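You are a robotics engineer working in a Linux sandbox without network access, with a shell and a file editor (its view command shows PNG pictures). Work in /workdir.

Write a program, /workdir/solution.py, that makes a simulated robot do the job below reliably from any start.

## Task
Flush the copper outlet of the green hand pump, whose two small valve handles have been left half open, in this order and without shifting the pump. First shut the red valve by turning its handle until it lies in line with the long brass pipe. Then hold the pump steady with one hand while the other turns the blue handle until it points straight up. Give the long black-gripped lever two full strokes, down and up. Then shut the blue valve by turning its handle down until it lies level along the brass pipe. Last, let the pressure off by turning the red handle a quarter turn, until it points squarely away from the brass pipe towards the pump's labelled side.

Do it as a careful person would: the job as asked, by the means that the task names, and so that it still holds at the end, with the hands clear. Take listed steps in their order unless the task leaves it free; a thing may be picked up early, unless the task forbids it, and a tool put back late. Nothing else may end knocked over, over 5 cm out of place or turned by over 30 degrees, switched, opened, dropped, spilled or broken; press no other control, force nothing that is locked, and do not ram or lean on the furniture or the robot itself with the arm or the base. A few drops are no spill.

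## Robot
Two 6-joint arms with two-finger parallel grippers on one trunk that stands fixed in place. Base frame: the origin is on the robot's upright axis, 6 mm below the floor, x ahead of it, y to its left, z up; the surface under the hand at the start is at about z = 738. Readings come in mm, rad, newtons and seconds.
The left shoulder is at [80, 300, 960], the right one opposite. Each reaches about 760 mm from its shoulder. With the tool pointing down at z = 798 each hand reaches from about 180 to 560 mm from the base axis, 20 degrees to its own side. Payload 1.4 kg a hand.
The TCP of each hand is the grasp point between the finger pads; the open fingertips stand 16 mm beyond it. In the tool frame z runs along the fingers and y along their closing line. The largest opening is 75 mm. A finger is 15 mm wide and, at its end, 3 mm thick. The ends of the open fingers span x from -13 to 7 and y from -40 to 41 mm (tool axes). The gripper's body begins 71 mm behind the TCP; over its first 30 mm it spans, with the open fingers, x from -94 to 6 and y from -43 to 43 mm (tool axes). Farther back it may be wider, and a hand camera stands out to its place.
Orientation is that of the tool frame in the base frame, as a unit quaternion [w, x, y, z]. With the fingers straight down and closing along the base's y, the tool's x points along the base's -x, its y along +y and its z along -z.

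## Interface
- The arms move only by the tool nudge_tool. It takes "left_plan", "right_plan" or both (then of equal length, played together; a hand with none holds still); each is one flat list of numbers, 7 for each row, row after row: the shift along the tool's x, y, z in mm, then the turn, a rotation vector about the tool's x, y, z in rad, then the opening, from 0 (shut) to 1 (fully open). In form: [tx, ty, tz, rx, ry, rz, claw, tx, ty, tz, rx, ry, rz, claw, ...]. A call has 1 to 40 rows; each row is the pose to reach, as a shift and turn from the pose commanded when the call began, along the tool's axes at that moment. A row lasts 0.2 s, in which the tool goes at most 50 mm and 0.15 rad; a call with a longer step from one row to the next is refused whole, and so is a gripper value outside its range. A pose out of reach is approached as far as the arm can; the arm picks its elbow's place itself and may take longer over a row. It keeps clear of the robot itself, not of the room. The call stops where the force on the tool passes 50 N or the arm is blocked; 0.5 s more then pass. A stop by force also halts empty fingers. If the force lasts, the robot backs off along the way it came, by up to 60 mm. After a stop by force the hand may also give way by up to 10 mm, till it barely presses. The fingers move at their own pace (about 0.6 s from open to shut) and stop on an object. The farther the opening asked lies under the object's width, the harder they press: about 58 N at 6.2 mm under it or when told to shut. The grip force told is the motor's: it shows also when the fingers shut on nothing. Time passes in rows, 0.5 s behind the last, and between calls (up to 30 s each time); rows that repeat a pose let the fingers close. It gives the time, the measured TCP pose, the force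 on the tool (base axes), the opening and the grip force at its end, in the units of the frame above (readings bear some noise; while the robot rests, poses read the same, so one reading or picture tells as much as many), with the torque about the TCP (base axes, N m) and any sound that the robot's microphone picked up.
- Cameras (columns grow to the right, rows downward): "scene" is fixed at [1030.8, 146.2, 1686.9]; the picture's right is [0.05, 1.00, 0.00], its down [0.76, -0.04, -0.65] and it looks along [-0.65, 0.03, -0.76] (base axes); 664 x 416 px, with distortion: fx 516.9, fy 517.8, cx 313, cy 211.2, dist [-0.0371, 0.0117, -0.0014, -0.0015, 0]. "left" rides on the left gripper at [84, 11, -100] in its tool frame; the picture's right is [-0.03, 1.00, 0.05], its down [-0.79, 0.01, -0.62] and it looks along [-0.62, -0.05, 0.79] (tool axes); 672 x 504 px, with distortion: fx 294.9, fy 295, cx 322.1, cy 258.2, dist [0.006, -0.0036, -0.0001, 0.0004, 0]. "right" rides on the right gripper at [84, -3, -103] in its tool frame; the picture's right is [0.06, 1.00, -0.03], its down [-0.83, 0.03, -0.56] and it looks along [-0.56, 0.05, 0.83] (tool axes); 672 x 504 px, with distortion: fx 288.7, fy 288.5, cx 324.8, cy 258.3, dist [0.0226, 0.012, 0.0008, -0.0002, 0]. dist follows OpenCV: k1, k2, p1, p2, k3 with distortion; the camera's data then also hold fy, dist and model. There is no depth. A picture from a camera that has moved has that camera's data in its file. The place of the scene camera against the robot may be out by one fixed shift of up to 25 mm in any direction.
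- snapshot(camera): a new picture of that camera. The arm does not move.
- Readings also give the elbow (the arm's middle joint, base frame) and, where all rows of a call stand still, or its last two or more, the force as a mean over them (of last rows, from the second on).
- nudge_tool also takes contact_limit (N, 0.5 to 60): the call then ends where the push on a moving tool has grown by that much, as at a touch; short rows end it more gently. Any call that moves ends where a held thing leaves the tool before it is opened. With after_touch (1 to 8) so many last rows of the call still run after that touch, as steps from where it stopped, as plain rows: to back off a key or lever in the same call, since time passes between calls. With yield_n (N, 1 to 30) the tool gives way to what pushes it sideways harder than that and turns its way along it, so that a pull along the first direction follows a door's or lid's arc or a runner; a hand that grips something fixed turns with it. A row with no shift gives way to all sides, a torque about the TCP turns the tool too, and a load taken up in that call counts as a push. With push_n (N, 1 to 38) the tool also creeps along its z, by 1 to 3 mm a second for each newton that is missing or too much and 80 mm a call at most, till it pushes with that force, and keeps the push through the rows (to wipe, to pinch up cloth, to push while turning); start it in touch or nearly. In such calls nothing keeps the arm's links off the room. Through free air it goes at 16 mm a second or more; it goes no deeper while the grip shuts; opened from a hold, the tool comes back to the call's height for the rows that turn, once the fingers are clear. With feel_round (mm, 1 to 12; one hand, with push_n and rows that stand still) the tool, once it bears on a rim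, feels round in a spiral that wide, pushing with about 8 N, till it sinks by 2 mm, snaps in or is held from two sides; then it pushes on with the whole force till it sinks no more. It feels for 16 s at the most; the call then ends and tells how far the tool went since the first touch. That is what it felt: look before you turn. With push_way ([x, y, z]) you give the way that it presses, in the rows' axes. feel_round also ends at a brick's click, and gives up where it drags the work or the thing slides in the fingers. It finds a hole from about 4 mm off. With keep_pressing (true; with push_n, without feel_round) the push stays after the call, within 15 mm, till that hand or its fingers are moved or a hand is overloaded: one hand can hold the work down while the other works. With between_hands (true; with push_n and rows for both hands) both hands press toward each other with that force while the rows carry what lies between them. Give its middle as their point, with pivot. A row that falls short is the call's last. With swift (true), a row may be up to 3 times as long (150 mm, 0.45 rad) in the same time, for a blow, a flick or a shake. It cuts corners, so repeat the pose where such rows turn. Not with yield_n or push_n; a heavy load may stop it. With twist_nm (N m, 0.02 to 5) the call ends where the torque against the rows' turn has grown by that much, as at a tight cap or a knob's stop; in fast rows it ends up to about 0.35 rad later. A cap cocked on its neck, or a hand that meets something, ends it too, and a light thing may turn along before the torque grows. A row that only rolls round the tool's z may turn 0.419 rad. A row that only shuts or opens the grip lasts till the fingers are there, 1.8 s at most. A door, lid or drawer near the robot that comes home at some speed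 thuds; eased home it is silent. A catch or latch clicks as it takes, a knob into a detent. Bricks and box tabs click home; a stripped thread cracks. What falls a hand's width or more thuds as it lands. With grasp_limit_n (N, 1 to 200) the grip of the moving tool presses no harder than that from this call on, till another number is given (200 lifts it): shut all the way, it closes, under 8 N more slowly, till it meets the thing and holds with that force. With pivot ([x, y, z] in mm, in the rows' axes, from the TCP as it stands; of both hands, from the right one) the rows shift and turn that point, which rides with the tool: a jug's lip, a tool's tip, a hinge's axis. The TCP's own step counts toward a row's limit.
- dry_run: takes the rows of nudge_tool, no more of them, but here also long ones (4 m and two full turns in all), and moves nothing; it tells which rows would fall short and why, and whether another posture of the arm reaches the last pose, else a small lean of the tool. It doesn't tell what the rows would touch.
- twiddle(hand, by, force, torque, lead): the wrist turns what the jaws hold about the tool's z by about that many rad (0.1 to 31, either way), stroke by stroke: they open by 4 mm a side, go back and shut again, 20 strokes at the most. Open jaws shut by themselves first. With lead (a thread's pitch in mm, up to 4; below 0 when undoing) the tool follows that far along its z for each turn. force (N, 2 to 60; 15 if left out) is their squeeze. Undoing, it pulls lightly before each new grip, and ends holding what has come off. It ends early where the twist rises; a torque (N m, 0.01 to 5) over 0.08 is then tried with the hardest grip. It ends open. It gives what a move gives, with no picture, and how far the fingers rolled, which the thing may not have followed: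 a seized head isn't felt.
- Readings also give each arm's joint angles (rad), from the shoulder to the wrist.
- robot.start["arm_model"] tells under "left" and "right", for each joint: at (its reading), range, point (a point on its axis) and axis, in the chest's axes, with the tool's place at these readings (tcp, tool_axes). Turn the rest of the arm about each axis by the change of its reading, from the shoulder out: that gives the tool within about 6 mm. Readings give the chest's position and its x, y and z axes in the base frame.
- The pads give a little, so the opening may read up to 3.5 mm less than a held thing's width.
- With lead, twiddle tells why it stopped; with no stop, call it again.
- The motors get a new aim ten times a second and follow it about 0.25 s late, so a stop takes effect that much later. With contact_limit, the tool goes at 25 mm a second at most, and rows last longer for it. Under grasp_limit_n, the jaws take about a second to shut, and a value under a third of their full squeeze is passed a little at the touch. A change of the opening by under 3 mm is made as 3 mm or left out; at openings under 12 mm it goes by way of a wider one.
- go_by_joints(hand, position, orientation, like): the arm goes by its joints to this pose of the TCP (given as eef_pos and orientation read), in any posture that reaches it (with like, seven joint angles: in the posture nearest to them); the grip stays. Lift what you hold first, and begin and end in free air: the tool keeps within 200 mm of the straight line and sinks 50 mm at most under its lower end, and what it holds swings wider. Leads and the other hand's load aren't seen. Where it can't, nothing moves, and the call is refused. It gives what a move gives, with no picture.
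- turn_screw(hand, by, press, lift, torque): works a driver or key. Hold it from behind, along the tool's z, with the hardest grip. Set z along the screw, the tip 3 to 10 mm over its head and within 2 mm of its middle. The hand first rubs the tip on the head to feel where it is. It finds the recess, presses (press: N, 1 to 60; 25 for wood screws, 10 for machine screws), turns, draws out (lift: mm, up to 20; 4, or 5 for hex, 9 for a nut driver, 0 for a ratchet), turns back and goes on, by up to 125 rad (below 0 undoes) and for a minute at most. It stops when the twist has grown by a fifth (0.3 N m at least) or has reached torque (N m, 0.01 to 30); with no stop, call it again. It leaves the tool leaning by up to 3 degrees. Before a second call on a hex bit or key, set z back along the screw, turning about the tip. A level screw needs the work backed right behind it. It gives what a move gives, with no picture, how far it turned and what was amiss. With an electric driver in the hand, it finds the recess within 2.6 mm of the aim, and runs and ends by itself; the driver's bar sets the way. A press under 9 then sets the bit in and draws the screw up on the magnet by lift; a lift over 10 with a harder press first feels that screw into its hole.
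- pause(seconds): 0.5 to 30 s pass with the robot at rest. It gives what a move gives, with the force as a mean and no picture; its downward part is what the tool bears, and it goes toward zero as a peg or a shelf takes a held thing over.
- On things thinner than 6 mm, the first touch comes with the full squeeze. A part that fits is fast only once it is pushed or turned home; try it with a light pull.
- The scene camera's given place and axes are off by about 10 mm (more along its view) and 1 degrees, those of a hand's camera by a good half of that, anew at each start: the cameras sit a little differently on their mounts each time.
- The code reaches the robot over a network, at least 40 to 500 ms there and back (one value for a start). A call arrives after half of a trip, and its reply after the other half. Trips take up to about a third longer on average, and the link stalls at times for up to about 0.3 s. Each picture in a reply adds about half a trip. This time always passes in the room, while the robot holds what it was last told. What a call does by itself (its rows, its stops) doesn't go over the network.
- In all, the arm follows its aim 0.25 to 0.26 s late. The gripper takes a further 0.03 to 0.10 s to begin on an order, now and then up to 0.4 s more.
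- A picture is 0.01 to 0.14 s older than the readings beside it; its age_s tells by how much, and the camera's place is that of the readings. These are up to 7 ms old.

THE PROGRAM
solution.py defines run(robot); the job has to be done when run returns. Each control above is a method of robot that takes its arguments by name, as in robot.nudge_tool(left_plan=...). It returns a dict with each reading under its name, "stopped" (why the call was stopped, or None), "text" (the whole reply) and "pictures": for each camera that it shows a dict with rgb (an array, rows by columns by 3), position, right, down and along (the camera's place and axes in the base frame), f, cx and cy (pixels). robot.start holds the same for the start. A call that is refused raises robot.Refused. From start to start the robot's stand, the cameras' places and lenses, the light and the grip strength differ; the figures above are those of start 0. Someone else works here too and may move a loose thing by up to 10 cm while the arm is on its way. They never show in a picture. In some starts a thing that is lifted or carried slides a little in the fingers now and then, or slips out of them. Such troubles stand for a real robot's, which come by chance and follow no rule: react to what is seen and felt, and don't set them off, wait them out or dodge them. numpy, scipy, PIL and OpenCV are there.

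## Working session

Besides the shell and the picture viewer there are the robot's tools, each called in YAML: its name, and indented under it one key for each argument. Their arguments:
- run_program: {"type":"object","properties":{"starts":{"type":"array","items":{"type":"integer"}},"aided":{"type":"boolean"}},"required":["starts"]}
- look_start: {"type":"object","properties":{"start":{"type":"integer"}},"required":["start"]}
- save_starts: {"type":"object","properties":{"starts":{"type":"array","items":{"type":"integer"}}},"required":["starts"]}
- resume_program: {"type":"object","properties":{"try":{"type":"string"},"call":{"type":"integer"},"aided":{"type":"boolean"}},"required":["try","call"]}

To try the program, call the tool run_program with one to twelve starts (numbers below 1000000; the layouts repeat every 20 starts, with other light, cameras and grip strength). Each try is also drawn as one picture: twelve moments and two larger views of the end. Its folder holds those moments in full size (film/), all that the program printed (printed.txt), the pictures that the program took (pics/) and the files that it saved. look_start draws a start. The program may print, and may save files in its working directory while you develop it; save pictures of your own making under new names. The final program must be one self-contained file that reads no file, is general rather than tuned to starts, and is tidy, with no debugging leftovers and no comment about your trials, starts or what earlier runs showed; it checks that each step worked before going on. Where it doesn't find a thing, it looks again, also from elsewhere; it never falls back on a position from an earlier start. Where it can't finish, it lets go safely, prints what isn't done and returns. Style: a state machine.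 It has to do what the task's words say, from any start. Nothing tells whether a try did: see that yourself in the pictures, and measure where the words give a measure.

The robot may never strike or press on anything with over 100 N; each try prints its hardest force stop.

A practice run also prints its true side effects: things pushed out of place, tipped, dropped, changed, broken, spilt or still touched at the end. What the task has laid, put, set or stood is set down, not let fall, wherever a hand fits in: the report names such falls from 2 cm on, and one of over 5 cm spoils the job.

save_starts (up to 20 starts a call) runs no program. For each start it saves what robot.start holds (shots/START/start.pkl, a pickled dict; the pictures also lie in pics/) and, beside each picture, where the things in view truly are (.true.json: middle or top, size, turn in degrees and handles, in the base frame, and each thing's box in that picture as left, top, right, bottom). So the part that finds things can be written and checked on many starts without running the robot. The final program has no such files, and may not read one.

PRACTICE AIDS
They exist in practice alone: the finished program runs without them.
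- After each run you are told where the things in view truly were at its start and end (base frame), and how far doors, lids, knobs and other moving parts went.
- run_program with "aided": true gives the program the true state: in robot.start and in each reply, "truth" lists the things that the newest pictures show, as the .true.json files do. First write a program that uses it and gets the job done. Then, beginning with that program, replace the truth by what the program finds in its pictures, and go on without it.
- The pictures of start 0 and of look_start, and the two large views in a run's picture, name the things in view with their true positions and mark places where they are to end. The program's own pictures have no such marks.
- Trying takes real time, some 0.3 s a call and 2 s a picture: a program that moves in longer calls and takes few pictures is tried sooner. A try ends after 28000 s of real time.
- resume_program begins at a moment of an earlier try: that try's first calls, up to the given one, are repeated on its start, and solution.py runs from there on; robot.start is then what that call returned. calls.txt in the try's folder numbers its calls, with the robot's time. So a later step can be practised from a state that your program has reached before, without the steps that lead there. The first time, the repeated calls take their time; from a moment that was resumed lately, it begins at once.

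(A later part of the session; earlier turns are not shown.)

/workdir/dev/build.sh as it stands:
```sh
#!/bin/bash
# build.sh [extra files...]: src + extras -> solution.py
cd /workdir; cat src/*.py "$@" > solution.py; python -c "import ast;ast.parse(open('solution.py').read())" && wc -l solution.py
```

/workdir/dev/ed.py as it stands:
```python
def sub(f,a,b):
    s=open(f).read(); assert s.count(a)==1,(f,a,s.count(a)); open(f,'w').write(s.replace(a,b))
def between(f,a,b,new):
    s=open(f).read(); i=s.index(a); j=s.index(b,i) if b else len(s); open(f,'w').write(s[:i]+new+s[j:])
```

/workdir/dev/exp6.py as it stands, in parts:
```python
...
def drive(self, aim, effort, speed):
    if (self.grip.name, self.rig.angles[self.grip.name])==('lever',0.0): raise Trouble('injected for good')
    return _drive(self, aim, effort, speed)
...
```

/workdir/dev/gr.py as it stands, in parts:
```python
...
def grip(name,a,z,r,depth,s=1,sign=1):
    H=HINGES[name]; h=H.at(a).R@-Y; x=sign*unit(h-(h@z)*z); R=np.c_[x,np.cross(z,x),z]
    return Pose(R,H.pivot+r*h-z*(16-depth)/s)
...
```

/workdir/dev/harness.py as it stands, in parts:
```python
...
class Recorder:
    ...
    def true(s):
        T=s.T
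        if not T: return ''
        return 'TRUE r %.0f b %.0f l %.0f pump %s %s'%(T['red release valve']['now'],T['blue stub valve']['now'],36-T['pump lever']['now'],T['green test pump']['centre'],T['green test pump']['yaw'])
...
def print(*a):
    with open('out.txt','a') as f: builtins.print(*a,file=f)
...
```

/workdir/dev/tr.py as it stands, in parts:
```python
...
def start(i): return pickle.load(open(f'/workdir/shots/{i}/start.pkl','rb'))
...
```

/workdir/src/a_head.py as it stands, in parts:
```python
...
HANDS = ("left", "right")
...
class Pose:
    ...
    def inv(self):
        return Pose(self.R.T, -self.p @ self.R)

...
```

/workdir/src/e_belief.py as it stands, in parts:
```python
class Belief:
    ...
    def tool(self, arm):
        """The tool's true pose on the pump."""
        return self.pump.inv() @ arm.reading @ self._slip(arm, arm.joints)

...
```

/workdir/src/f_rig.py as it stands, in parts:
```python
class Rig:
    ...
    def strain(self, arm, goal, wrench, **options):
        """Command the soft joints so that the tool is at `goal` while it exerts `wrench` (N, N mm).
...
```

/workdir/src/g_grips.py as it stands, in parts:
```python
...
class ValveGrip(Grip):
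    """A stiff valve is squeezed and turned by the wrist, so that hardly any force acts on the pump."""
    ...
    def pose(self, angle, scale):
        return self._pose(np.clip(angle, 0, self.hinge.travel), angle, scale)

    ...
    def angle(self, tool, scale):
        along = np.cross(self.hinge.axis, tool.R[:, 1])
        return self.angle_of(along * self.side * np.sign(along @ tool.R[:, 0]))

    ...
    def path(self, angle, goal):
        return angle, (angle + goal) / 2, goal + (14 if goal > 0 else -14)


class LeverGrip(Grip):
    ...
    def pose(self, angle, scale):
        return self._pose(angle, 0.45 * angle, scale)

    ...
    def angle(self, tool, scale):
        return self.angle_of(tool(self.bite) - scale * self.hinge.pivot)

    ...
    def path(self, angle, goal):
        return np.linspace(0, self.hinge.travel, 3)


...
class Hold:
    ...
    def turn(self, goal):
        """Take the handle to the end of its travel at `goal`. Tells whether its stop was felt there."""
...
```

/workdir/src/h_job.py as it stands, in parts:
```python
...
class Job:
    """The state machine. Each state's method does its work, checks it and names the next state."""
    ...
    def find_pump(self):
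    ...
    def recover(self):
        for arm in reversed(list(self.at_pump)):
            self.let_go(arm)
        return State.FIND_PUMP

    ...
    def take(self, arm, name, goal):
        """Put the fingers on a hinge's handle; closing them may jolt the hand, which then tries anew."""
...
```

```bash
cd /workdir; cd dev; cat clear.py; echo ------; cat c12.py; echo -----; head -c 700 c1.py c2.py c3.py c4.py; cat tr.py
```

```text
from lib import *; from kin import Kin
from functools import lru_cache
def surf(c,step=5):
    c=np.array(c,float); H=ConvexHull(c); P=[]
    for s in H.simplices:
        a,b,d=c[s]; n=int(max(np.linalg.norm(a-b),np.linalg.norm(a-d),np.linalg.norm(b-d))/step)+1
        P+=[a+(b-a)*i/n+(d-a)*j/n for i in range(n+1) for j in range(n+1-i)]
    P=np.vstack([c,P]); return P[np.unique((P/step*1.3).round(),axis=0,return_index=True)[1]]
@lru_cache(None)
def hand_pts(gap):
    P=[]
    for sd in(-1,1):
        y=lambda t:sd*(gap/2+t)
        mid=box((6.5,),(y(0),y(6.5)),(-10.5,))+box((-32,),(y(0),y(5)),(-10.5,))
        P+=[surf(box((-8,6.5),(y(-1),y(2)),(16,))+mid,3),surf(mid+box((-72,6.5),(y(0),y(23)),(-49,))+box((-94,6.5),(y(0),y(27)),(-60,-71)),7)]
    P+=[surf(box((-94,6),(-45,45),(-71,-103)),8),surf(rod((-44,0,-103),(-44,0,-225),31,10),12),surf(box((-100,-60),(-25,25),(-103,-215)),12),surf(rod((-20,0,-140),(90,0,-138),7,6),8),surf(rod((88,0,-118),(106,0,-148),19,8),7)]
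    return np.vstack(P)
OBST=[Solid(box((-83,-77),(-170,170),(0,121)),'frontwall'),Solid(box((77,83),(-170,170),(0,121)),'backwall'),Solid(box((-82,82),(70,180),(0,123)),'deck'),Solid(box((-82,82),(-180,-140),(0,123)),'deck2'),Solid(box((31,49),(95,115),(170,255)),'piston')]+PUMP[4:]
def clearance(R,p,gap,s,angles,skip=lambda o:False,who=False):
    """R,p: tool in the model frame (p in model units)"""
    P=hand_pts(round(gap))@R.T/s+p; best=(999,None)
    for o in OBST:
        if skip(o): continue
        Q=HINGES[o.joint].at(angles[o.joint]).inv()(P) if o.joint else P
        Q=Q[((Q-o.middle)**2).sum(1)<(o.radius+min(best[0],45))**2]
        if len(Q): best=min(best,(o.distance(Q).min(),o.material+str(o.middle.round())),key=lambda b:b[0])
    return (round(best[0]*s,1),best[1]) if who else best[0]*s
ST={i:(start(i),*pump_pose(truth(i))) for i in range(20)}
KK={h:Kin(ST[0][0],h) for h in HANDS}
def world(i,R,p): _,o,a,s=ST[i]; Rp=rot(Z*a); return o+s*Rp@p,Rp@R
def margin(h,p,R):
    """closed form: spare reach (mm) and spare wrist angle (deg)"""
    base=np.array([60,300 if h=='left' else -300,960]); w=p+R@[-44,0,-166.3]-base
    az=np.arctan2(w[1],w[0]); L=rot(-Z*az)@R; z=L[:,2]; pitch=np.arctan2(-z[2],z[0]); yaw=np.arcsin(z[1])
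    r=np.array([np.hypot(*w[:2])-20-74*np.cos(pitch),w[2]+74*np.sin(pitch)]); return 516-np.linalg.norm(r)
if __name__=='__main__':
    K=KK['left']; p,R,P,A=K.fk(K.at,True); print((P-p)@R,A@R,np.linalg.norm(np.diff(P,axis=0),axis=1))
------
from gr import *
import clear,sys,types
from scipy.spatial import cKDTree
from multiprocessing import Pool
BOX=OBST[-2:]; del OBST[-2:]
def one(d):
    st,log=pickle.load(open(d+'/log.pkl','rb')); r=Rig(types.SimpleNamespace(start=st))
    fin=[c['est'][2] for n,k,c in log if 'est' in c][-1]; best={}; pics=0
    def note(key,v,*w):
        if v<best.get(key,(999,))[0]: best[key]=(round(v),*w)
    for i,(n,k,c) in enumerate(log):
        if n=='snapshot': pics+=1
        if n!='nudge_tool': continue
        a=r.left if 'left_plan' in k else r.right; o=r.other(a); rows=np.reshape(k[a.hand+'_plan'],(-1,7))
        r.belief.state=c['est'][2] if pics>3 else fin; s=r.belief.scale; ang=c['est'][3]
        P=[a.command@Pose().moved(x[:6]) for x in rows]; free0=np.linalg.norm(a.command.p-a.reading.p)<12; p0=a.reading.p
        a.command=P[-1]; [b.read(c) for b in r.arms]
        if not free0 or np.linalg.norm(a.command.p-a.reading.p)>12: P=[a.reading]
        transit=np.linalg.norm(a.reading.p-p0)>30
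        tree=cKDTree(r.belief.tool(o)(hand_pts(round(o.gap))))
        for j,Q in enumerate(P):
            T=r.belief.pump.inv()@Q@r.belief._slip(a,a.joints); pts=T(hand_pts(round(a.gap)))
            note('hands',tree.query(pts,distance_upper_bound=200)[0].min(),i)
            if i>1:
                for b in BOX: note(b.material,b.distance(pts/s).min()*s,i,a.hand[0])
            if transit and j>0:
                v,w=clearance(T.R,T.p/s,a.gap,s,ang,who=True); note('pump0' if i<2 else 'pump',v,i,a.hand[0],w[:12] if w else '')
    return d.split('/')[-1]+' '+' '.join(k+str(v).replace(' ','').replace("'",'') for k,v in best.items())
if __name__=='__main__':
    for l in Pool(6).map(one,[d for p in sys.argv[1:] for d in sorted(glob.glob(f'/workdir/runs/{p}*'))]): print(l)
-----
==> c1.py <==
from clear import *
st,log=pickle.load(open('/workdir/runs/008_start0/log.pkl','rb'))
for i,(n,k,c) in enumerate(log[:44]):
    if n=='nudge_tool' and 'left_plan' in k and i>12:
        R,p,state,ang=c['est'][:4]; s=state[4]; T=c['T']; a=dict(red=T['red release valve']['now'],blue=45,lever=36)
        g=c['left_finger_gap']
        tips=[Pose(R,p)([[6.5,sd*g/2,16],[-8,sd*g/2,16]])/s for sd in(-1,1)]
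        print(i,a['red'],g,clearance(R,p/s,g,s,a,lambda o:o.joint=='red',True),np.round(tips,0).reshape(4,3).tolist())

==> c2.py <==
from lib import *
st,log=pickle.load(open('/workdir/runs/007_start0/log.pkl','rb'))
for i,(n,k,c) in enumerate(log[:50]):
    if n=='nudge_tool' and 'left_plan' in k and i>12:
        T=c['T']; print(i,T['red release valve']['now'],c['left_finger_gap'],c['left_torque'],c['left_ft_force'],c['left_eef_pos'])
print(T['red release valve'],T['blue stub valve'],T['pump lever'],sep='\n')

==> c3.py <==
from rl import *
import sys
D={h:[] for h in HANDS}; prev={}
for h,A,c,k in replay(sys.argv[1]):
    q=A.joints.copy(); cq=A.solve(A.command,q)[0]
    if h in prev and A.gap>27 and not (30<A.gap<49 and abs(A.gap-36)>.3): D[h].append((np.degrees(q-prev[h][0]),np.degrees(cq-q),np.degrees(cq-prev[h][1]),A.reading.p-A.forward(q)[0].p))
    prev[h]=q,cq
im=np.full((520,1560,3),255,np.uint8)
for i,h in enumerate(HANDS):
    print(h,np.mean([d[3] for d in D[h]],0),np.std([d[3] for d in D[h]],0))
    d=np.array([d[:3] for d in D[h]])
    for j in range(6):
        ox,oy=130+260*j,130+260*i
        for v in(-1,-.5,0,.5,1): cv2.line(im,(ox-120,int(oy-100*v)),(ox+120,int(oy-100*v)),(200,200,200))
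     
==> c4.py <==
from rl import *
import sys
st,log=pickle.load(open(glob.glob(f'/workdir/runs/{sys.argv[1]}*/log.pkl')[0],'rb')); idx={c.get('time'):i+1 for i,(n,k,c) in enumerate(log)}
prev={}
for h,A,c,k in replay(sys.argv[1]):
    q=A.joints.copy(); cq,m=A.solve(A.command,q); i=idx[c['time']]
    if int(sys.argv[2])<=i<=int(sys.argv[3]): print(i,h[0],c['time'],A.gap,np.degrees(q).round(1),np.degrees(cq-q),A.reading.p-A.command.p,round(m,1),[l for l in c['text'].splitlines() if ':' not in l or 'short' in l])
import json,pickle,numpy as np
def truth(i):
    T={}
    for c in ('scene','left','right'):
        for t in json.load(open(f'/workdir/shots/{i}/pics/000_{c}.true.json'))['things']: T.setdefault(t['name'],t)
    return T
def start(i): return pickle.load(open(f'/workdir/shots/{i}/start.pkl','rb'))
if __name__=='__main__':
  for i in range(20):
    T=truth(i); print('---',i, start(i)['pictures']['scene']['position'],start(i)['left_eef_pos'],start(i)['right_eef_pos'])
    for n in T:
        if any(k in n for k in ('pump','valve','blanking')): print('  ',{k:v for k,v in T[n].items() if k not in('box','moves','tilt')})
def pump_pose(T):
    """origin, yaw, scale of the pump from truth (dict by name), by least squares on the pivots"""
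    M=np.array([[-48,40,168],[-68,-110,173],[40,160,205],[0,0,125.]])
    P=np.array([T['red release valve']['pivot'],T['blue stub valve']['pivot'],T['pump lever']['pivot'],T['green test pump']['centre']])
    s=sum(T['green test pump']['size'])/(361+172+250)
    m=M-M.mean(0); p=P-P.mean(0)
    a=np.arctan2((m[:,0]*p[:,1]-m[:,1]*p[:,0]).sum(),(m[:,:2]*p[:,:2]).sum())
    R=np.array([[np.cos(a),-np.sin(a),0],[np.sin(a),np.cos(a),0],[0,0,1]])
    o=P.mean(0)-s*R@M.mean(0)
    return o,a,s
```

```bash
cd /workdir && cat > dev/exp8.py <<'EOF'


def where(): return np.array([REC.T['blue stub valve']['pivot'][:2], REC.T['pump lever']['pivot'][:2]])
def ramp_test(hold, goal, presses):
    way=1 if goal else -1
    for press in presses:
        ValveGrip.weight=lambda self: press
        hold.weight=min(hold.weight,press)
        for _ in range(1+int(np.ceil((press-hold.weight)/5))): hold.drive(hold.angle()-way*1, way*200, 10)
        w0=where(); effort=hold.effort-way*200; loads=[]
        for _ in range(9):
            loads.append(way*hold.drive(hold.angle()+way*3.5, effort, 3)/1000); effort+=way*70
            moved=np.abs(where()-w0).sum()
            if moved>1.5 or loads[-1]>1.6 or hold.arm.gap>17: break
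        print('CAP goal',goal,'press',press,'SLID' if moved>1.5 else 'held',' '.join('%.2f'%l for l in loads),'gap',hold.arm.gap,hold.arm.felt[0].round(),(where()-w0).ravel(),REC.true())
def run(robot):
    job=Job(robot); job.find_pump()
    for goal in (0, 90):
        ValveGrip.weight=lambda self: 0
        try:
            hold=job.take(job.left,'red',goal); hold.turn(goal); print('CAP turned',REC.true())
            ramp_test(hold, goal, (0,8,15,20,15,8,0))
        except Trouble as t: print('CAP',t)
        job.recover(); job.find_pump()
EOF
dev/build.sh dev/exp8.py dev/harness.py
```

```text
1225 solution.py
```

run_program:
  starts: [1020,1]
  aided: true

```text
start 1020: the program ran to its end; ended at 319 s after 201 calls; force stops 0; side effects: none; picture: runs/024_start1020/film.png
truly, at the start (base frame, mm): red release valve middle [568.0, 215.0, 902.0], turned to 45.0 degrees (shut 0.0, open 90.0); green test pump middle [634.0, 200.0, 858.0], turned -85.0 degrees; blue stub valve middle [579.0, 65.0, 927.0], turned to 45.0 degrees (shut 0.0, open 90.0); pump lever middle [672.0, 199.0, 1050.0], turned to -0.0 degrees (shut 0.0, open 36.0); narrow waste elbow middle [461.0, -205.0, 758.0], turned -25.0 degrees; wide waste elbow middle [565.0, -234.0, 761.0], turned -54.0 degrees; cream cleaner flip lid middle [440.0, 515.0, 940.0], turned to -0.0 degrees (shut 0.0, open 150.0); cream cleaner middle [440.0, 515.0, 837.0], turned 37.0 degrees; waste pipe adaptor middle [592.0, -339.0, 760.0], turned -85.0 degrees; brass blanking cap middle [590.0, 166.0, 906.0], turned -85.0 degrees; swept waste bend middle [540.0, -436.0, 761.0], turned -136.0 degrees; pump piston middle [662.0, 304.0, 931.0], slid to 0.0 (shut 0.0, open 39.0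); swept waste tee middle [632.0, -286.0, 761.0], turned -50.0 degrees; large push-fit coupler collet middle [476.0, -531.0, 756.0], slid to -0.0 (shut 0.0, open 1.0); large push-fit coupler collar middle [491.0, -526.0, 756.0], turned to -0.0 degrees (shut 0.0, open 90.0); large push-fit coupler middle [509.0, -519.0, 756.0], turned 18.0 degrees
truly, at the end (base frame, mm): red release valve middle [560.0, 231.0, 902.0], turned to 90.0 degrees (shut 0.0, open 90.0); green test pump middle [634.0, 200.0, 858.0], turned -85.0 degrees; blue stub valve middle [579.0, 65.0, 927.0], turned to 44.6 degrees (shut 0.0, open 90.0); pump lever middle [673.0, 199.0, 1050.0], turned to -0.0 degrees (shut 0.0, open 36.0); pump gauge needle middle [565.0, 317.0, 935.0], turned to 0.0 degrees (shut 0.0, open 270.0); brass blanking cap middle [590.0, 166.0, 906.0], turned -85.0 degrees; pump piston middle [662.0, 304.0, 931.0], slid to 0.0 (shut 0.0, open 39.0); cream cleaner flip lid middle [440.0, 515.0, 940.0], turned to -0.0 degrees (shut 0.0, open 150.0); cream cleaner middle [440.0, 515.0, 837.0], turned 37.0 degrees; small clip jaw middle [622.0, 440.0, 774.0], turned to -5.0 degrees (shut -5.0, open 20.0); front right small clip lid middle [631.0, 441.0, 780.0], turned to -0.0 degrees (shut 0.0, open 150.0); back right small clip lid middle [668.0, 445.0, 780.0], turned to -0.0 degrees (shut 0.0, open 150.0); front right large clip lid middle [716.0, 449.0, 786.0], turned to -0.0 degrees (shut 0.0, open 150.0); narrow waste elbow middle [461.0, -205.0, 758.0], turned -25.0 degrees; large clip jaw middle [727.0, 450.0, 778.0], turned to -5.0 degrees (shut -5.0, open 20.0); long plastic pipe middle [661.0, 512.0, 772.0], turned -85.0 degrees
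truly, parts that move: red release valve turns from 0 (shut) to 90 (open) degrees: 45 at the start, -0 to 90 on the way, 90 at the end; blue stub valve turns from 0 (shut) to 90 (open) degrees: 45 at the start, 44.6 to 45 on the way, 44.6 at the end; pump lever turns from 0 (shut) to 36 (open) degrees: -0 at the start, -0 to -0 on the way, -0 at the end; cream cleaner flip lid turns from 0 (shut) to 150 (open) degrees: -0 at the start, -0 to -0 on the way, -0 at the end; pump piston slides from 0 (shut) to 39 (open) mm: 0 at the start, 0 to 0 on the way, 0 at the end; large push-fit coupler collet slides from 0 (shut) to 1 (open) mm: -0 at the start, -0 to -0 on the way, -0 at the end; large push-fit coupler collar turns from 0 (shut) to 90 (open) degrees: -0 at the start, -0 to -0 on the way, -0 at the end; large push-fit coupler collar turns from 0 (shut) to 90 (open) degrees: -0 at the start, -0 to -0 on the way, -0 at the end

start 1: the program ran to its end; ended at 284 s after 160 calls; force stops 0; side effects: none; picture: runs/024_start1/film.png
truly, at the start (base frame, mm): red release valve middle [589.0, 53.0, 969.0], turned to 45.0 degrees (shut 0.0, open 90.0); green test pump middle [658.0, 31.0, 922.0], turned -89.0 degrees; blue stub valve middle [588.0, -108.0, 996.0], turned to 45.0 degrees (shut 0.0, open 90.0); pump lever middle [699.0, 27.0, 1128.0], turned to -0.0 degrees (shut 0.0, open 36.0); furniture polish can middle [482.0, -263.0, 894.0], turned -142.0 degrees; lid middle [482.0, -263.0, 989.0], turned -142.0 degrees; narrow waste elbow middle [449.0, -462.0, 815.0], turned -17.0 degrees; small clip jaw middle [666.0, 290.0, 832.0], turned to -5.0 degrees (shut -5.0, open 20.0); front right small clip lid middle [675.0,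 290.0, 839.0], turned to -0.0 degrees (shut 0.0, open 150.0); wide waste elbow middle [549.0, -427.0, 818.0], turned -58.0 degrees; front left small clip lid middle [672.0, 434.0, 839.0], turned to -0.0 degrees (shut 0.0, open 150.0); wide waste pipe middle [483.0, 596.0, 815.0], turned -89.0 degrees; back right small clip lid middle [715.0, 290.0, 839.0], turned to -0.0 degrees (shut 0.0, open 150.0); long plastic pipe middle [713.0, 363.0, 830.0], turned -89.0 degrees; back left small clip lid middle [712.0, 435.0, 839.0], turned to -0.0 degrees (shut 0.0, open 150.0); pipe clip board middle [740.0, 363.0, 816.0], turned -89.0 degrees
truly, at the end (base frame, mm): red release valve middle [581.0, 71.0, 969.0], turned to 90.0 degrees (shut 0.0, open 90.0); green test pump middle [658.0, 31.0, 922.0], turned -89.0 degrees; blue stub valve middle [588.0, -108.0, 996.0], turned to 44.7 degrees (shut 0.0, open 90.0); pump lever middle [699.0, 27.0, 1128.0], turned to -0.0 degrees (shut 0.0, open 36.0); pump gauge needle middle [595.0, 162.0, 1005.0], turned to 0.0 degrees (shut 0.0, open 270.0); brass blanking cap middle [609.0, -1.0, 973.0], turned -89.0 degrees; lid middle [482.0, -263.0, 989.0], turned -142.0 degrees; pump piston middle [697.0, 140.0, 1000.0], slid to 0.0 (shut 0.0, open 42.0); furniture polish can middle [482.0, -263.0, 894.0], turned -142.0 degrees; small clip jaw middle [666.0, 290.0, 832.0], turned to -5.0 degrees (shut -5.0, open 20.0); front right small clip lid middle [675.0, 290.0, 839.0], turned to -0.0 degrees (shut 0.0, open 150.0); back right small clip lid middle [715.0, 290.0, 839.0], turned to -0.0 degrees (shut 0.0, open 150.0); front right large clip lid middle [767.0, 291.0, 845.0], turned to -0.0 degrees (shut 0.0, open 150.0);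 large clip jaw middle [779.0, 292.0, 836.0], turned to -5.0 degrees (shut -5.0, open 20.0); long plastic pipe middle [713.0, 363.0, 830.0], turned -89.0 degrees; large clip jaw middle [792.0, 292.0, 836.0], turned to -5.0 degrees (shut -5.0, open 20.0)
truly, parts that move: red release valve turns from 0 (shut) to 90 (open) degrees: 45 at the start, -0 to 90 on the way, 90 at the end; blue stub valve turns from 0 (shut) to 90 (open) degrees: 45 at the start, 44.7 to 45 on the way, 44.7 at the end; pump lever turns from 0 (shut) to 36 (open) degrees: -0 at the start, -0 to -0 on the way, -0 at the end; small clip jaw turns from -5 (shut) to 20 (open) degrees: -5 at the start, -5 to -5 on the way, -5 at the end; front right small clip lid turns from 0 (shut) to 150 (open) degrees: -0 at the start, -0 to -0 on the way, -0 at the end; front left small clip lid turns from 0 (shut) to 150 (open) degrees: -0 at the start, -0 to -0 on the way, -0 at the end; back right small clip lid turns from 0 (shut) to 150 (open) degrees: -0 at the start, -0 to -0 on the way, -0 at the end; back left small clip lid turns from 0 (shut) to 150 (open) degrees: -0 at the start, -0 to -0 on the way, -0 at the end
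```

```bash
cd /workdir && cp dev/solution_v020.py solution.py; for d in runs/024*; do echo $d; grep "CAP\|Trace\|Error" $d/out.txt | sed 's/b 45 l 36 pump//; s/\.0,/,/g'; done
```

```text
runs/024_start1
CAP turned TRUE r -0  [658, 31, 922.0] -89.0
CAP goal 0 press 0 held 0.99 1.10 gap 17.4 [ 3. -4.  2.] [0. 0. 0. 0.] TRUE r -0  [658, 31, 922.0] -89.0
CAP goal 0 press 8 held 0.88 1.02 1.04 1.16 1.15 gap 17.4 [ 2. -4. 10.] [0. 0. 0. 0.] TRUE r -0  [658, 31, 922.0] -89.0
CAP goal 0 press 15 held 0.90 0.96 1.12 1.15 1.11 1.08 gap 17.8 [-6.  1. 12.] [0. 0. 0. 0.] TRUE r -0  [658, 31, 922.0] -89.0
CAP goal 0 press 20 held 0.91 0.96 0.92 1.05 gap 17.8 [-5.  1. 17.] [0. 0. 0. 0.] TRUE r -0  [658, 31, 922.0] -89.0
CAP goal 0 press 15 held 0.85 gap 17.4 [-2.  0. 13.] [0. 0. 0. 0.] TRUE r -0  [658, 31, 922.0] -89.0
CAP goal 0 press 8 held 0.78 0.72 gap 17.8 [-6.  2.  6.] [0. 0. 0. 0.] TRUE r -0  [658, 31, 922.0] -89.0
CAP goal 0 press 0 held 0.61 gap 18.1 [-10.   6.  -4.] [0. 0. 0. 0.] TRUE r -0  [658, 31, 922.0] -89.0
CAP turned TRUE r 90  [658, 31, 922.0] -89.0
CAP goal 90 press 0 held 1.13 1.25 1.29 1.18 1.13 1.34 gap 17.8 [ 1. -1.  4.] [0. 0. 0. 0.] TRUE r 90  [658, 31, 922.0] -89.0
CAP goal 90 press 8 held 1.27 1.24 1.30 1.36 1.30 gap 17.4 [-8.  5.  4.] [0. 0. 0. 0.] TRUE r 90  [658, 31, 922.0] -89.0
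CAP goal 90 press 15 held 1.19 1.24 1.32 1.32 1.44 gap 17.4 [-9.  2. 13.] [0. 0. 0. 0.] TRUE r 90  [658, 31, 922.0] -89.0
CAP goal 90 press 20 held 1.26 1.29 1.32 1.34 gap 17.4 [-6.  2. 17.] [0. 0. 0. 0.] TRUE r 90  [658, 31, 922.0] -89.0
CAP goal 90 press 15 held 1.40 1.47 1.40 gap 17.4 [-6.  0. 15.] [0. 0. 0. 0.] TRUE r 90  [658, 31, 922.0] -89.0
CAP goal 90 press 8 held 1.31 1.30 1.35 gap 17.4 [ 0. -4. 12.] [0. 0. 0. 0.] TRUE r 90  [658, 31, 922.0] -89.0
CAP goal 90 press 0 held 1.23 1.38 1.40 1.52 gap 17.4 [ 7. -8.  6.] [0. 0. 0. 0.] TRUE r 90  [658, 31, 922.0] -89.0
runs/024_start1020
CAP turned TRUE r -0  [634, 200, 858.0] -85.0
CAP goal 0 press 0 held 1.17 1.25 1.25 1.28 1.36 1.34 1.51 1.50 1.48 gap 16.3 [-1. -1. -0.] [0. 0. 0. 0.] TRUE r -0  [634, 200, 858.0] -85.0
CAP goal 0 press 8 held 1.18 1.31 1.43 1.32 1.33 1.33 1.49 1.46 1.58 gap 16.7 [-4.  0.  8.] [0. 0. 0. 0.] TRUE r -0  [634, 200, 858.0] -85.0
CAP goal 0 press 15 held 1.21 1.36 1.32 1.34 1.40 1.41 1.40 1.60 1.58 gap 16.7 [ 0. -2. 16.] [0. 0. 0. 0.] TRUE r -0  [634, 200, 858.0] -85.0
CAP goal 0 press 20 held 1.28 1.34 1.35 1.32 1.38 1.41 1.50 1.48 1.59 gap 16.7 [-3. -2. 19.] [0. 0. 0. 0.] TRUE r -0  [634, 200, 858.0] -85.0
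CAP goal 0 press 15 held 1.23 1.37 1.30 1.44 1.47 1.52 1.31 1.59 1.62 gap 16.7 [-2. -1. 15.] [0. 0. 0. 0.] TRUE r -0  [634, 200, 858.0] -85.0
CAP goal 0 press 8 held 1.26 1.30 1.42 1.43 1.45 1.46 1.51 1.55 1.58 gap 16.7 [-3. -2.  7.] [0. 0. 0. 0.] TRUE r -0  [634, 200, 858.0] -85.0
CAP goal 0 press 0 held 1.04 1.28 1.35 1.41 1.47 1.52 1.48 1.57 1.54 gap 16.7 [-2. -0. -1.] [0. 0. 0. 0.] TRUE r -0  [634, 200, 858.0] -85.0
CAP turned TRUE r 90  [634, 200, 858.0] -85.0
CAP goal 90 press 0 held 1.36 1.50 1.49 1.49 1.57 1.65 gap 15.6 [ 2. -1.  2.] [0. 0. 0. 0.] TRUE r 90  [634, 200, 858.0] -85.0
CAP goal 90 press 8 held 1.36 1.48 1.52 1.65 gap 14.4 [-6. -1.  8.] [0. 0. 0. 0.] TRUE r 90  [634, 200, 858.0] -85.0
CAP goal 90 press 15 held 1.53 1.46 1.52 1.43 1.59 1.67 gap 15.2 [-2. -0. 17.] [0. 0. 0. 0.] TRUE r 90  [634, 200, 858.0] -85.0
CAP goal 90 press 20 held 1.42 1.61 gap 14.1 [-2. -2. 21.] [0. 0. 0. 0.] TRUE r 90  [634, 200, 858.0] -85.0
CAP goal 90 press 15 held 1.44 1.48 1.53 1.55 1.64 gap 14.8 [-0. -1. 16.] [0. 0. 0. 0.] TRUE r 90  [634, 200, 858.0] -85.0
CAP goal 90 press 8 held 1.54 1.53 1.59 1.63 gap 14.4 [ 0. -2. 10.] [0. 0. 0. 0.] TRUE r 90  [634, 200, 858.0] -85.0
CAP goal 90 press 0 held 1.41 1.49 1.57 1.63 gap 14.4 [-8.  1. -0.] [0. 0. 0. 0.] TRUE r 90  [634, 200, 858.0] -85.0
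```

```bash
cd /workdir; sed -i 's/for goal in (0, 90):/for goal in (90,):/; s/(0,8,15,20,15,8,0)/(0,8,15,20,0)/' dev/exp8.py; dev/build.sh dev/exp8.py dev/harness.py; tail -3 runs/023_start1020/calls.txt | cut -c1-100
```

```text
1225 solution.py
269 436.4 s nudge_tool
270 438.2 s nudge_tool
271 438.5 s snapshot
```

resume_program:
  try: "023_start1020"
  call: 270
  aided: true

```text
start 1020: the program ran to its end; ended at 445 s after 3 calls; force stops 0; side effects: none; picture: runs/025_start1020/film.png
truly, at the start (base frame, mm): red release valve middle [568.0, 215.0, 902.0], turned to 45.0 degrees (shut 0.0, open 90.0); green test pump middle [634.0, 200.0, 858.0], turned -85.0 degrees; blue stub valve middle [579.0, 65.0, 927.0], turned to 45.0 degrees (shut 0.0, open 90.0); pump lever middle [672.0, 199.0, 1050.0], turned to -0.0 degrees (shut 0.0, open 36.0); narrow waste elbow middle [461.0, -205.0, 758.0], turned -25.0 degrees; wide waste elbow middle [565.0, -234.0, 761.0], turned -54.0 degrees; cream cleaner flip lid middle [440.0, 515.0, 940.0], turned to -0.0 degrees (shut 0.0, open 150.0); cream cleaner middle [440.0, 515.0, 837.0], turned 37.0 degrees; waste pipe adaptor middle [592.0, -339.0, 760.0], turned -85.0 degrees; brass blanking cap middle [590.0, 166.0, 906.0], turned -85.0 degrees; swept waste bend middle [540.0, -436.0, 761.0], turned -136.0 degrees; pump piston middle [662.0, 304.0, 931.0], slid to 0.0 (shut 0.0, open 39.0); swept waste tee middle [632.0, -286.0, 761.0], turned -50.0 degrees; large push-fit coupler collet middle [476.0, -531.0, 756.0], slid to -0.0 (shut 0.0, open 1.0); large push-fit coupler collar middle [491.0, -526.0, 756.0], turned to -0.0 degrees (shut 0.0, open 90.0); large push-fit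 coupler middle [509.0, -519.0, 756.0], turned 18.0 degrees
truly, at the end (base frame, mm): red release valve middle [563.0, 246.0, 902.0], turned to 90.0 degrees (shut 0.0, open 90.0); green test pump middle [634.0, 209.0, 858.0], turned -89.0 degrees; blue stub valve middle [569.0, 78.0, 927.0], turned to 44.6 degrees (shut 0.0, open 90.0); pump lever middle [673.0, 205.0, 1050.0], turned to -0.0 degrees (shut 0.0, open 36.0); pump gauge needle middle [575.0, 331.0, 935.0], turned to 0.0 degrees (shut 0.0, open 270.0); brass blanking cap middle [589.0, 179.0, 906.0], turned -89.0 degrees; narrow waste elbow middle [461.0, -205.0, 758.0], turned -25.0 degrees; cream cleaner flip lid middle [440.0, 515.0, 940.0], turned to -0.0 degrees (shut 0.0, open 150.0); pump piston middle [671.0, 310.0, 931.0], slid to 0.0 (shut 0.0, open 39.0); wide waste elbow middle [565.0, -234.0, 761.0], turned -54.0 degrees
truly, parts that move: red release valve turns from 0 (shut) to 90 (open) degrees: 45 at the start, -0 to 90 on the way, 90 at the end; blue stub valve turns from 0 (shut) to 90 (open) degrees: 45 at the start, 44.6 to 45 on the way, 44.6 at the end; pump lever turns from 0 (shut) to 36 (open) degrees: -0 at the start, -0 to -0 on the way, -0 at the end; cream cleaner flip lid turns from 0 (shut) to 150 (open) degrees: -0 at the start, -0 to -0 on the way, -0 at the end; pump piston slides from 0 (shut) to 39 (open) mm: 0 at the start, 0 to 0 on the way, 0 at the end; large push-fit coupler collet slides from 0 (shut) to 1 (open) mm: -0 at the start, -0 to -0 on the way, -0 at the end; large push-fit coupler collar turns from 0 (shut) to 90 (open) degrees: -0 at the start, -0 to -0 on the way, -0 at the end; large push-fit coupler collar turns from 0 (shut) to 90 (open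) degrees: -0 at the start, -0 to -0 on the way, -0 at the end
```

```bash
cd /workdir && cp dev/solution_v020.py solution.py; for d in runs/025*; do echo $d; grep "CAP\|Trace\|Error" $d/out.txt | sed 's/b 45 l 36 pump//; s/\.0,/,/g'; grep -B12 "^turned" $d/out.txt | cut -c1-150; done
```

```text
runs/025_start1020
Traceback (most recent call last):
KeyError: 'left'
```

```bash
cd /workdir && grep -A12 Traceback runs/025*/out.txt | tail -4; python - <<'EOF'
import sys; sys.path.insert(0,'/workdir/dev')
from ed import sub
sub('/workdir/dev/exp8.py','''    job=Job(robot); job.find_pump()
''','''    robot.start['pictures']={h:robot.snapshot(camera=h)['pictures'][h] for h in HANDS}
    job=Job(robot); job.find_pump()
''')
EOF
dev/build.sh dev/exp8.py dev/harness.py
```

```text
            ~~~~~~~~~~~~~^^^^^
  File "solution.py", line 1201, in g
    r=f(self,*a,**k); after(self,pre,r,*a,**k); return r
  File "solution.py", line 728, in look
1226 solution.py
```

resume_program:
  try: "023_start1020"
  call: 270
  aided: true

```text
start 1020: the program ran to its end; ended at 566 s after 88 calls; force stops 0; side effects: none; picture: runs/026_start1020/film.png
truly, at the start (base frame, mm): red release valve middle [568.0, 215.0, 902.0], turned to 45.0 degrees (shut 0.0, open 90.0); green test pump middle [634.0, 200.0, 858.0], turned -85.0 degrees; blue stub valve middle [579.0, 65.0, 927.0], turned to 45.0 degrees (shut 0.0, open 90.0); pump lever middle [672.0, 199.0, 1050.0], turned to -0.0 degrees (shut 0.0, open 36.0); narrow waste elbow middle [461.0, -205.0, 758.0], turned -25.0 degrees; wide waste elbow middle [565.0, -234.0, 761.0], turned -54.0 degrees; cream cleaner flip lid middle [440.0, 515.0, 940.0], turned to -0.0 degrees (shut 0.0,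 open 150.0); cream cleaner middle [440.0, 515.0, 837.0], turned 37.0 degrees; waste pipe adaptor middle [592.0, -339.0, 760.0], turned -85.0 degrees; brass blanking cap middle [590.0, 166.0, 906.0], turned -85.0 degrees; swept waste bend middle [540.0, -436.0, 761.0], turned -136.0 degrees; pump piston middle [662.0, 304.0, 931.0], slid to 0.0 (shut 0.0, open 39.0); swept waste tee middle [632.0, -286.0, 761.0], turned -50.0 degrees; large push-fit coupler collet middle [476.0, -531.0, 756.0], slid to -0.0 (shut 0.0, open 1.0); large push-fit coupler collar middle [491.0, -526.0, 756.0], turned to -0.0 degrees (shut 0.0, open 90.0); large push-fit coupler middle [509.0, -519.0, 756.0], turned 18.0 degrees
truly, at the end (base frame, mm): red release valve middle [564.0, 248.0, 902.0], turned to 90.0 degrees (shut 0.0, open 90.0); green test pump middle [634.0, 208.0, 858.0], turned -91.0 degrees; blue stub valve middle [564.0, 80.0, 927.0], turned to 44.5 degrees (shut 0.0, open 90.0); pump lever middle [673.0, 203.0, 1050.0], turned to -0.0 degrees (shut 0.0, open 36.0); pump gauge needle middle [580.0, 332.0, 935.0], turned to 0.0 degrees (shut 0.0, open 270.0); brass blanking cap middle [587.0, 180.0, 906.0], turned -91.0 degrees; pump piston middle [675.0, 308.0, 931.0], slid to 0.0 (shut 0.0, open 39.0); cream cleaner flip lid middle [440.0, 515.0, 940.0], turned to -0.0 degrees (shut 0.0, open 150.0); cream cleaner middle [440.0, 515.0, 837.0], turned 37.0 degrees; small clip jaw middle [622.0, 441.0, 774.0], turned to -5.0 degrees (shut -5.0, open 20.0); front right small clip lid middle [630.0, 442.0, 780.0], turned to -0.0 degrees (shut 0.0, open 150.0); back right small clip lid middle [667.0, 446.0, 780.0], turned to -0.0 degrees (shut 0.0, open 150.0); front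 right large clip lid middle [716.0, 450.0, 786.0], turned to -0.0 degrees (shut 0.0, open 150.0); large clip jaw middle [727.0, 451.0, 778.0], turned to -5.0 degrees (shut -5.0, open 20.0); long plastic pipe middle [661.0, 513.0, 772.0], turned -85.0 degrees; large clip jaw middle [739.0, 452.0, 778.0], turned to -5.0 degrees (shut -5.0, open 20.0)
truly, parts that move: red release valve turns from 0 (shut) to 90 (open) degrees: 45 at the start, 45 to 90 on the way, 90 at the end; blue stub valve turns from 0 (shut) to 90 (open) degrees: 45 at the start, 44.5 to 45 on the way, 44.5 at the end; pump lever turns from 0 (shut) to 36 (open) degrees: -0 at the start, -0 to -0 on the way, -0 at the end; cream cleaner flip lid turns from 0 (shut) to 150 (open) degrees: -0 at the start, -0 to -0 on the way, -0 at the end; pump piston slides from 0 (shut) to 39 (open) mm: 0 at the start, 0 to 0 on the way, 0 at the end; large push-fit coupler collet slides from 0 (shut) to 1 (open) mm: -0 at the start, -0 to -0 on the way, -0 at the end; large push-fit coupler collar turns from 0 (shut) to 90 (open) degrees: -0 at the start, -0 to -0 on the way, -0 at the end; pump gauge needle turns from 0 (shut) to 270 (open) degrees: 0 at the start, 0 to 0 on the way, 0 at the end
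```

```bash
cd /workdir && cp dev/solution_v020.py solution.py; for d in runs/026*; do echo $d; grep "CAP\|Trace\|Error" $d/out.txt | sed 's/b 45 l 36 pump//; s/\.0,/,/g'; grep -B12 "^turned" $d/out.txt | cut -c1-150; done
```

```text
runs/026_start1020
CAP turned TRUE r 90  [634, 208, 858.0] -90.0
CAP goal 90 press 0 SLID 0.76 0.80 0.87 0.93 1.12 1.05 gap 13.3 [3. 0. 1.] [-1.  0.  1.  0.] TRUE r 90  [634, 208, 858.0] -90.0
CAP goal 90 press 8 held 0.68 0.76 0.86 0.86 0.97 1.04 1.01 1.16 1.18 gap 13.3 [-3.  2.  5.] [0. 0. 1. 0.] TRUE r 90 b 44 l 36 pump [634, 208, 858.0] -90.0
CAP goal 90 press 15 held 0.67 0.74 0.80 0.87 1.00 1.18 1.07 1.12 1.20 gap 13.3 [-3.  1. 15.] [0. 1. 0. 0.] TRUE r 90 b 44 l 36 pump [634, 208, 858.0] -91.0
CAP goal 90 press 20 SLID 0.67 0.89 0.86 0.88 0.94 0.97 1.16 1.16 1.19 gap 13.3 [-0.  0. 18.] [-1.  0.  1. -1.] TRUE r 90 b 44 l 36 pump [634, 208, 858.0] -91.0
CAP goal 90 press 0 SLID 0.70 0.81 0.89 0.87 0.96 1.02 1.02 1.05 gap 13.3 [-1.  1. -1.] [-1.  0.  1.  0.] TRUE r 90 b 44 l 36 pump [634, 208, 858.0] -91.0
look#10 right 0.54 368 [ 8.  -5.5  2.7] s 0.972
  measure lever 36.0 TRUE r 90 b 45 l 36 pump [634.0, 209.0, 858.0] -89.0
  measure blue 44.0 TRUE r 90 b 45 l 36 pump [634.0, 209.0, 858.0] -89.0
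  restate [-0.1 -0.  -0.3  0.  -0.1 -0.3] [-0.1  1.   0.8  0.1 -0.2  0. ] 461.6
look#13 left 0.46 510 [ 0.1  0.8 -1.5] s 0.971
look#15 left 0.45 528 [ 0.7 -1.  -0.9] s 0.970
  creep#22 [ 0.1 -0.7 -0.1] [-0.1  0.8  1.4] lag 7
  fingers 0 13.3 [0.5 0.9 0.1] 58.2 TRUE r 90 b 45 l 36 pump [634.0, 209.0, 858.0] -89.0
take red 8
   > 92.7 90.6 u 0.40 [ 0.6 -1.5  0.1] 13.3 [-3. -0.  0.] tq -0.79 r 90 b 45 l 36 pump [634.0, 209.0, 858.0] -89.0
   > 94.1 91.5 u 0.51 [ 0.4 -1.2  0.2] 13.3 [-7. -0. -1.] tq -0.99 r 90 b 45 l 36 pump [634.0, 209.0, 858.0] -89.0
   > 95.0 92.4 u 0.64 [ 0.3 -0.8  0.2] 13.3 [-5. -0.  0.] tq -1.16 r 90 b 45 l 36 pump [634.0, 208.0, 858.0] -90.0
turned red 90 True
```

```bash
cd /workdir; cat > dev/exp9.py <<'EOF'


def where(): return np.array([REC.T['blue stub valve']['pivot'], REC.T['pump lever']['pivot']])
def run(robot):
    robot.start['pictures']={h:robot.snapshot(camera=h)['pictures'][h] for h in HANDS}
    job=Job(robot); job.find_pump(); rig=job.rig; arm=job.left
    hold=job.take(arm,'red',90); s=hold.scale
    def do(tag,a,W):
        w0=where(); e=rig.strain(arm,hold.grip.pose(a,s),np.array(W,float),opening=0,speed=8); d=where()-w0
        print('CAP',tag,W,'F',e[:3].round(),'T %.2f'%(e[5]/1000),arm.gap,d.ravel().round()); return np.abs(d).max()
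    for u in (700,900,1100,1300): do('tw',hold.angle()+3.5,[0,0,0,0,0,-u])
    for _ in range(2):
        w0=where(); r=robot.pause(seconds=10); print('CAP pause',r['left_torque'],(where()-w0).ravel().round())
    a=hold.angle()
    for P in (7,14,20): do('pr',a,[0,0,-P,0,0,-600])
    for u in (1100,1300,1500): do('tw',hold.angle()+3.5,[0,0,-20,0,0,-u])
    a=hold.angle()-3
    do('rel',a,[0,0,-10,0,0,0]); do('rel',a,[0,0,0,0,0,0])
    for F in (4,7,10,13,16,19):
        if do('side',a,[0,-F,0,0,0,0])>2.5: break
    job.recover()
EOF
dev/build.sh dev/exp9.py dev/harness.py
```

```text
1222 solution.py
```

resume_program:
  try: "023_start1020"
  call: 270
  aided: true

```text
start 1020: the program ran to its end; ended at 525 s after 42 calls; force stops 0; side effects: none; picture: runs/027_start1020/film.png
truly, at the start (base frame, mm): red release valve middle [568.0, 215.0, 902.0], turned to 45.0 degrees (shut 0.0, open 90.0); green test pump middle [634.0, 200.0, 858.0], turned -85.0 degrees; blue stub valve middle [579.0, 65.0, 927.0], turned to 45.0 degrees (shut 0.0, open 90.0); pump lever middle [672.0, 199.0, 1050.0], turned to -0.0 degrees (shut 0.0, open 36.0); narrow waste elbow middle [461.0, -205.0, 758.0], turned -25.0 degrees; wide waste elbow middle [565.0, -234.0, 761.0], turned -54.0 degrees; cream cleaner flip lid middle [440.0, 515.0, 940.0], turned to -0.0 degrees (shut 0.0, open 150.0); cream cleaner middle [440.0, 515.0, 837.0], turned 37.0 degrees; waste pipe adaptor middle [592.0, -339.0, 760.0], turned -85.0 degrees; brass blanking cap middle [590.0, 166.0, 906.0], turned -85.0 degrees; swept waste bend middle [540.0, -436.0, 761.0], turned -136.0 degrees; pump piston middle [662.0, 304.0, 931.0], slid to 0.0 (shut 0.0, open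 39.0); swept waste tee middle [632.0, -286.0, 761.0], turned -50.0 degrees; large push-fit coupler collet middle [476.0, -531.0, 756.0], slid to -0.0 (shut 0.0, open 1.0); large push-fit coupler collar middle [491.0, -526.0, 756.0], turned to -0.0 degrees (shut 0.0, open 90.0); large push-fit coupler middle [509.0, -519.0, 756.0], turned 18.0 degrees
truly, at the end (base frame, mm): red release valve middle [568.0, 246.0, 902.0], turned to 90.0 degrees (shut 0.0, open 90.0); green test pump middle [629.0, 194.0, 858.0], turned -102.0 degrees; blue stub valve middle [537.0, 82.0, 927.0], turned to 44.5 degrees (shut 0.0, open 90.0); pump lever middle [666.0, 182.0, 1050.0], turned to -0.0 degrees (shut 0.0, open 36.0); brass blanking cap middle [578.0, 175.0, 906.0], turned -102.0 degrees; pump gauge needle middle [599.0, 327.0, 935.0], turned to 0.0 degrees (shut 0.0, open 270.0); pump piston middle [688.0, 285.0, 931.0], slid to 0.0 (shut 0.0, open 39.0); cream cleaner flip lid middle [440.0, 515.0, 940.0], turned to -0.0 degrees (shut 0.0, open 150.0); front right small clip lid middle [630.0, 442.0, 780.0], turned to -0.0 degrees (shut 0.0, open 150.0); small clip jaw middle [622.0, 441.0, 774.0], turned to -5.0 degrees (shut -5.0, open 20.0); cream cleaner middle [440.0, 515.0, 837.0], turned 37.0 degrees; long plastic pipe middle [661.0, 513.0, 772.0], turned -85.0 degrees; pipe clip board middle [686.0, 515.0, 760.0], turned -85.0 degrees; front left small clip lid middle [618.0, 576.0, 780.0], turned to -0.0 degrees (shut 0.0, open 150.0); small clip jaw middle [609.0, 576.0, 774.0], turned to -5.0 degrees (shut -5.0, open 20.0); back left small clip lid middle [655.0, 580.0, 780.0], turned to -0.0 degrees (shut 0.0, open 150.0)
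truly, parts that move: red release valve turns from 0 (shut) to 90 (open) degrees: 45 at the start, 45 to 90 on the way, 90 at the end; blue stub valve turns from 0 (shut) to 90 (open) degrees: 45 at the start, 44.5 to 45 on the way, 44.5 at the end; pump lever turns from 0 (shut) to 36 (open) degrees: -0 at the start, -0 to -0 on the way, -0 at the end; cream cleaner flip lid turns from 0 (shut) to 150 (open) degrees: -0 at the start, -0 to -0 on the way, -0 at the end; pump piston slides from 0 (shut) to 39 (open) mm: 0 at the start, 0 to 0 on the way, 0 at the end; large push-fit coupler collet slides from 0 (shut) to 1 (open) mm: -0 at the start, -0 to -0 on the way, -0 at the end; large push-fit coupler collar turns from 0 (shut) to 90 (open) degrees: -0 at the start, -0 to -0 on the way, -0 at the end; pump gauge needle turns from 0 (shut) to 270 (open) degrees: 0 at the start, 0 to 0 on the way, 0 at the end
```

```bash
cd /workdir && cp dev/solution_v020.py solution.py; for d in runs/027*; do echo $d; grep "CAP\|Trace\|Error\|Trouble" $d/out.txt; done
```

```text
runs/027_start1020
CAP tw [0, 0, 0, 0, 0, -700] F [0. 0. 1.] T -0.90 13.3 [0. 0. 0. 0. 0. 0.]
CAP tw [0, 0, 0, 0, 0, -900] F [ 9. -2.  2.] T -1.06 13.3 [-4.  1.  0.  3. -1.  0.]
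CAP tw [0, 0, 0, 0, 0, -1100] F [-5.  0.  0.] T -1.23 13.3 [-5.  2.  0.  5. -3.  0.]
CAP tw [0, 0, 0, 0, 0, -1300] F [ 1. -1.  2.] T -1.08 13.7 [-7.  1.  0.  7. -5.  0.]
CAP pause [-0.39, 0.06, 1.06] [0. 0. 0. 0. 0. 0.]
CAP pause [-0.38, 0.06, 1.09] [0. 0. 0. 0. 0. 0.]
CAP pr [0, 0, -7, 0, 0, -600] F [-4. -1. -8.] T -0.63 13.7 [0. 0. 0. 0. 0. 0.]
CAP pr [0, 0, -14, 0, 0, -600] F [ -2.  -1. -15.] T -0.61 13.7 [0. 0. 0. 0. 0. 0.]
CAP pr [0, 0, -20, 0, 0, -600] F [ -0.  -1. -20.] T -0.61 13.7 [0. 0. 0. 0. 0. 0.]
CAP tw [0, 0, -20, 0, 0, -1100] F [  4.  -2. -19.] T -1.16 14.1 [-2.  1.  0.  3. -3.  0.]
CAP tw [0, 0, -20, 0, 0, -1300] F [ -2.  -2. -18.] T -1.22 14.1 [-5.  1.  0.  6. -4.  0.]
CAP tw [0, 0, -20, 0, 0, -1500] F [  2.  -2. -17.] T -1.16 14.4 [-5.  2.  0.  7. -7.  0.]
CAP rel [0, 0, -10, 0, 0, 0] F [-1. -1. -8.] T -0.03 14.1 [0. 0. 0. 0. 0. 0.]
CAP rel [0, 0, 0, 0, 0, 0] F [-7. -0. -0.] T -0.06 14.1 [0. 0. 0. 0. 0. 0.]
CAP side [0, -4, 0, 0, 0, 0] F [ 3. -7.  2.] T 0.04 14.1 [0. 0. 0. 0. 0. 0.]
CAP side [0, -7, 0, 0, 0, 0] F [ 3. -7.  0.] T -0.29 14.1 [ 0. -5.  0. -2. -3.  0.]
```

```bash
cd /workdir; cat > dev/exp10.py <<'EOF'


def where(): return np.array([REC.T['blue stub valve']['pivot'], REC.T['pump lever']['pivot']])
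def run(robot):
    robot.start['pictures']={h:robot.snapshot(camera=h)['pictures'][h] for h in HANDS}
    job=Job(robot); job.find_pump(); rig=job.rig; arm=job.left
    hold=job.take(arm,'red',90); s=hold.scale
    def do(tag,a,W):
        w0=where(); e=rig.strain(arm,hold.grip.pose(a,s),np.array(W,float),opening=0,speed=8); d=where()-w0
        T=rig.belief.tool(arm)
        print('CAP',tag,W,'F',e[:3].round(),'T %.2f'%(e[5]/1000),arm.gap,d.ravel().round(),hold.grip.pose(a,s).inv()(T.p)); return np.abs(d).max(),-e[5]
    ang=lambda:hold.grip.angle(rig.belief.tool(arm),s)
    do('pr',ang(),[3,0,-7,0,0,0])
    for Fx,P in ((7,15),(4,15),(10,15),(9,20),(0,15),(-5,15),(7,15)):
        do('pr',ang()-1,[Fx,0,-P,0,0,-400])
        for u in (800,1000,1150,1300,1450):
            d,T=do('  tw',ang()+3.5,[Fx,0,-P,0,0,-u])
            if d>1.5 or T>1600: break
    job.recover()
EOF
dev/build.sh dev/exp10.py dev/harness.py
```

```text
1220 solution.py
```

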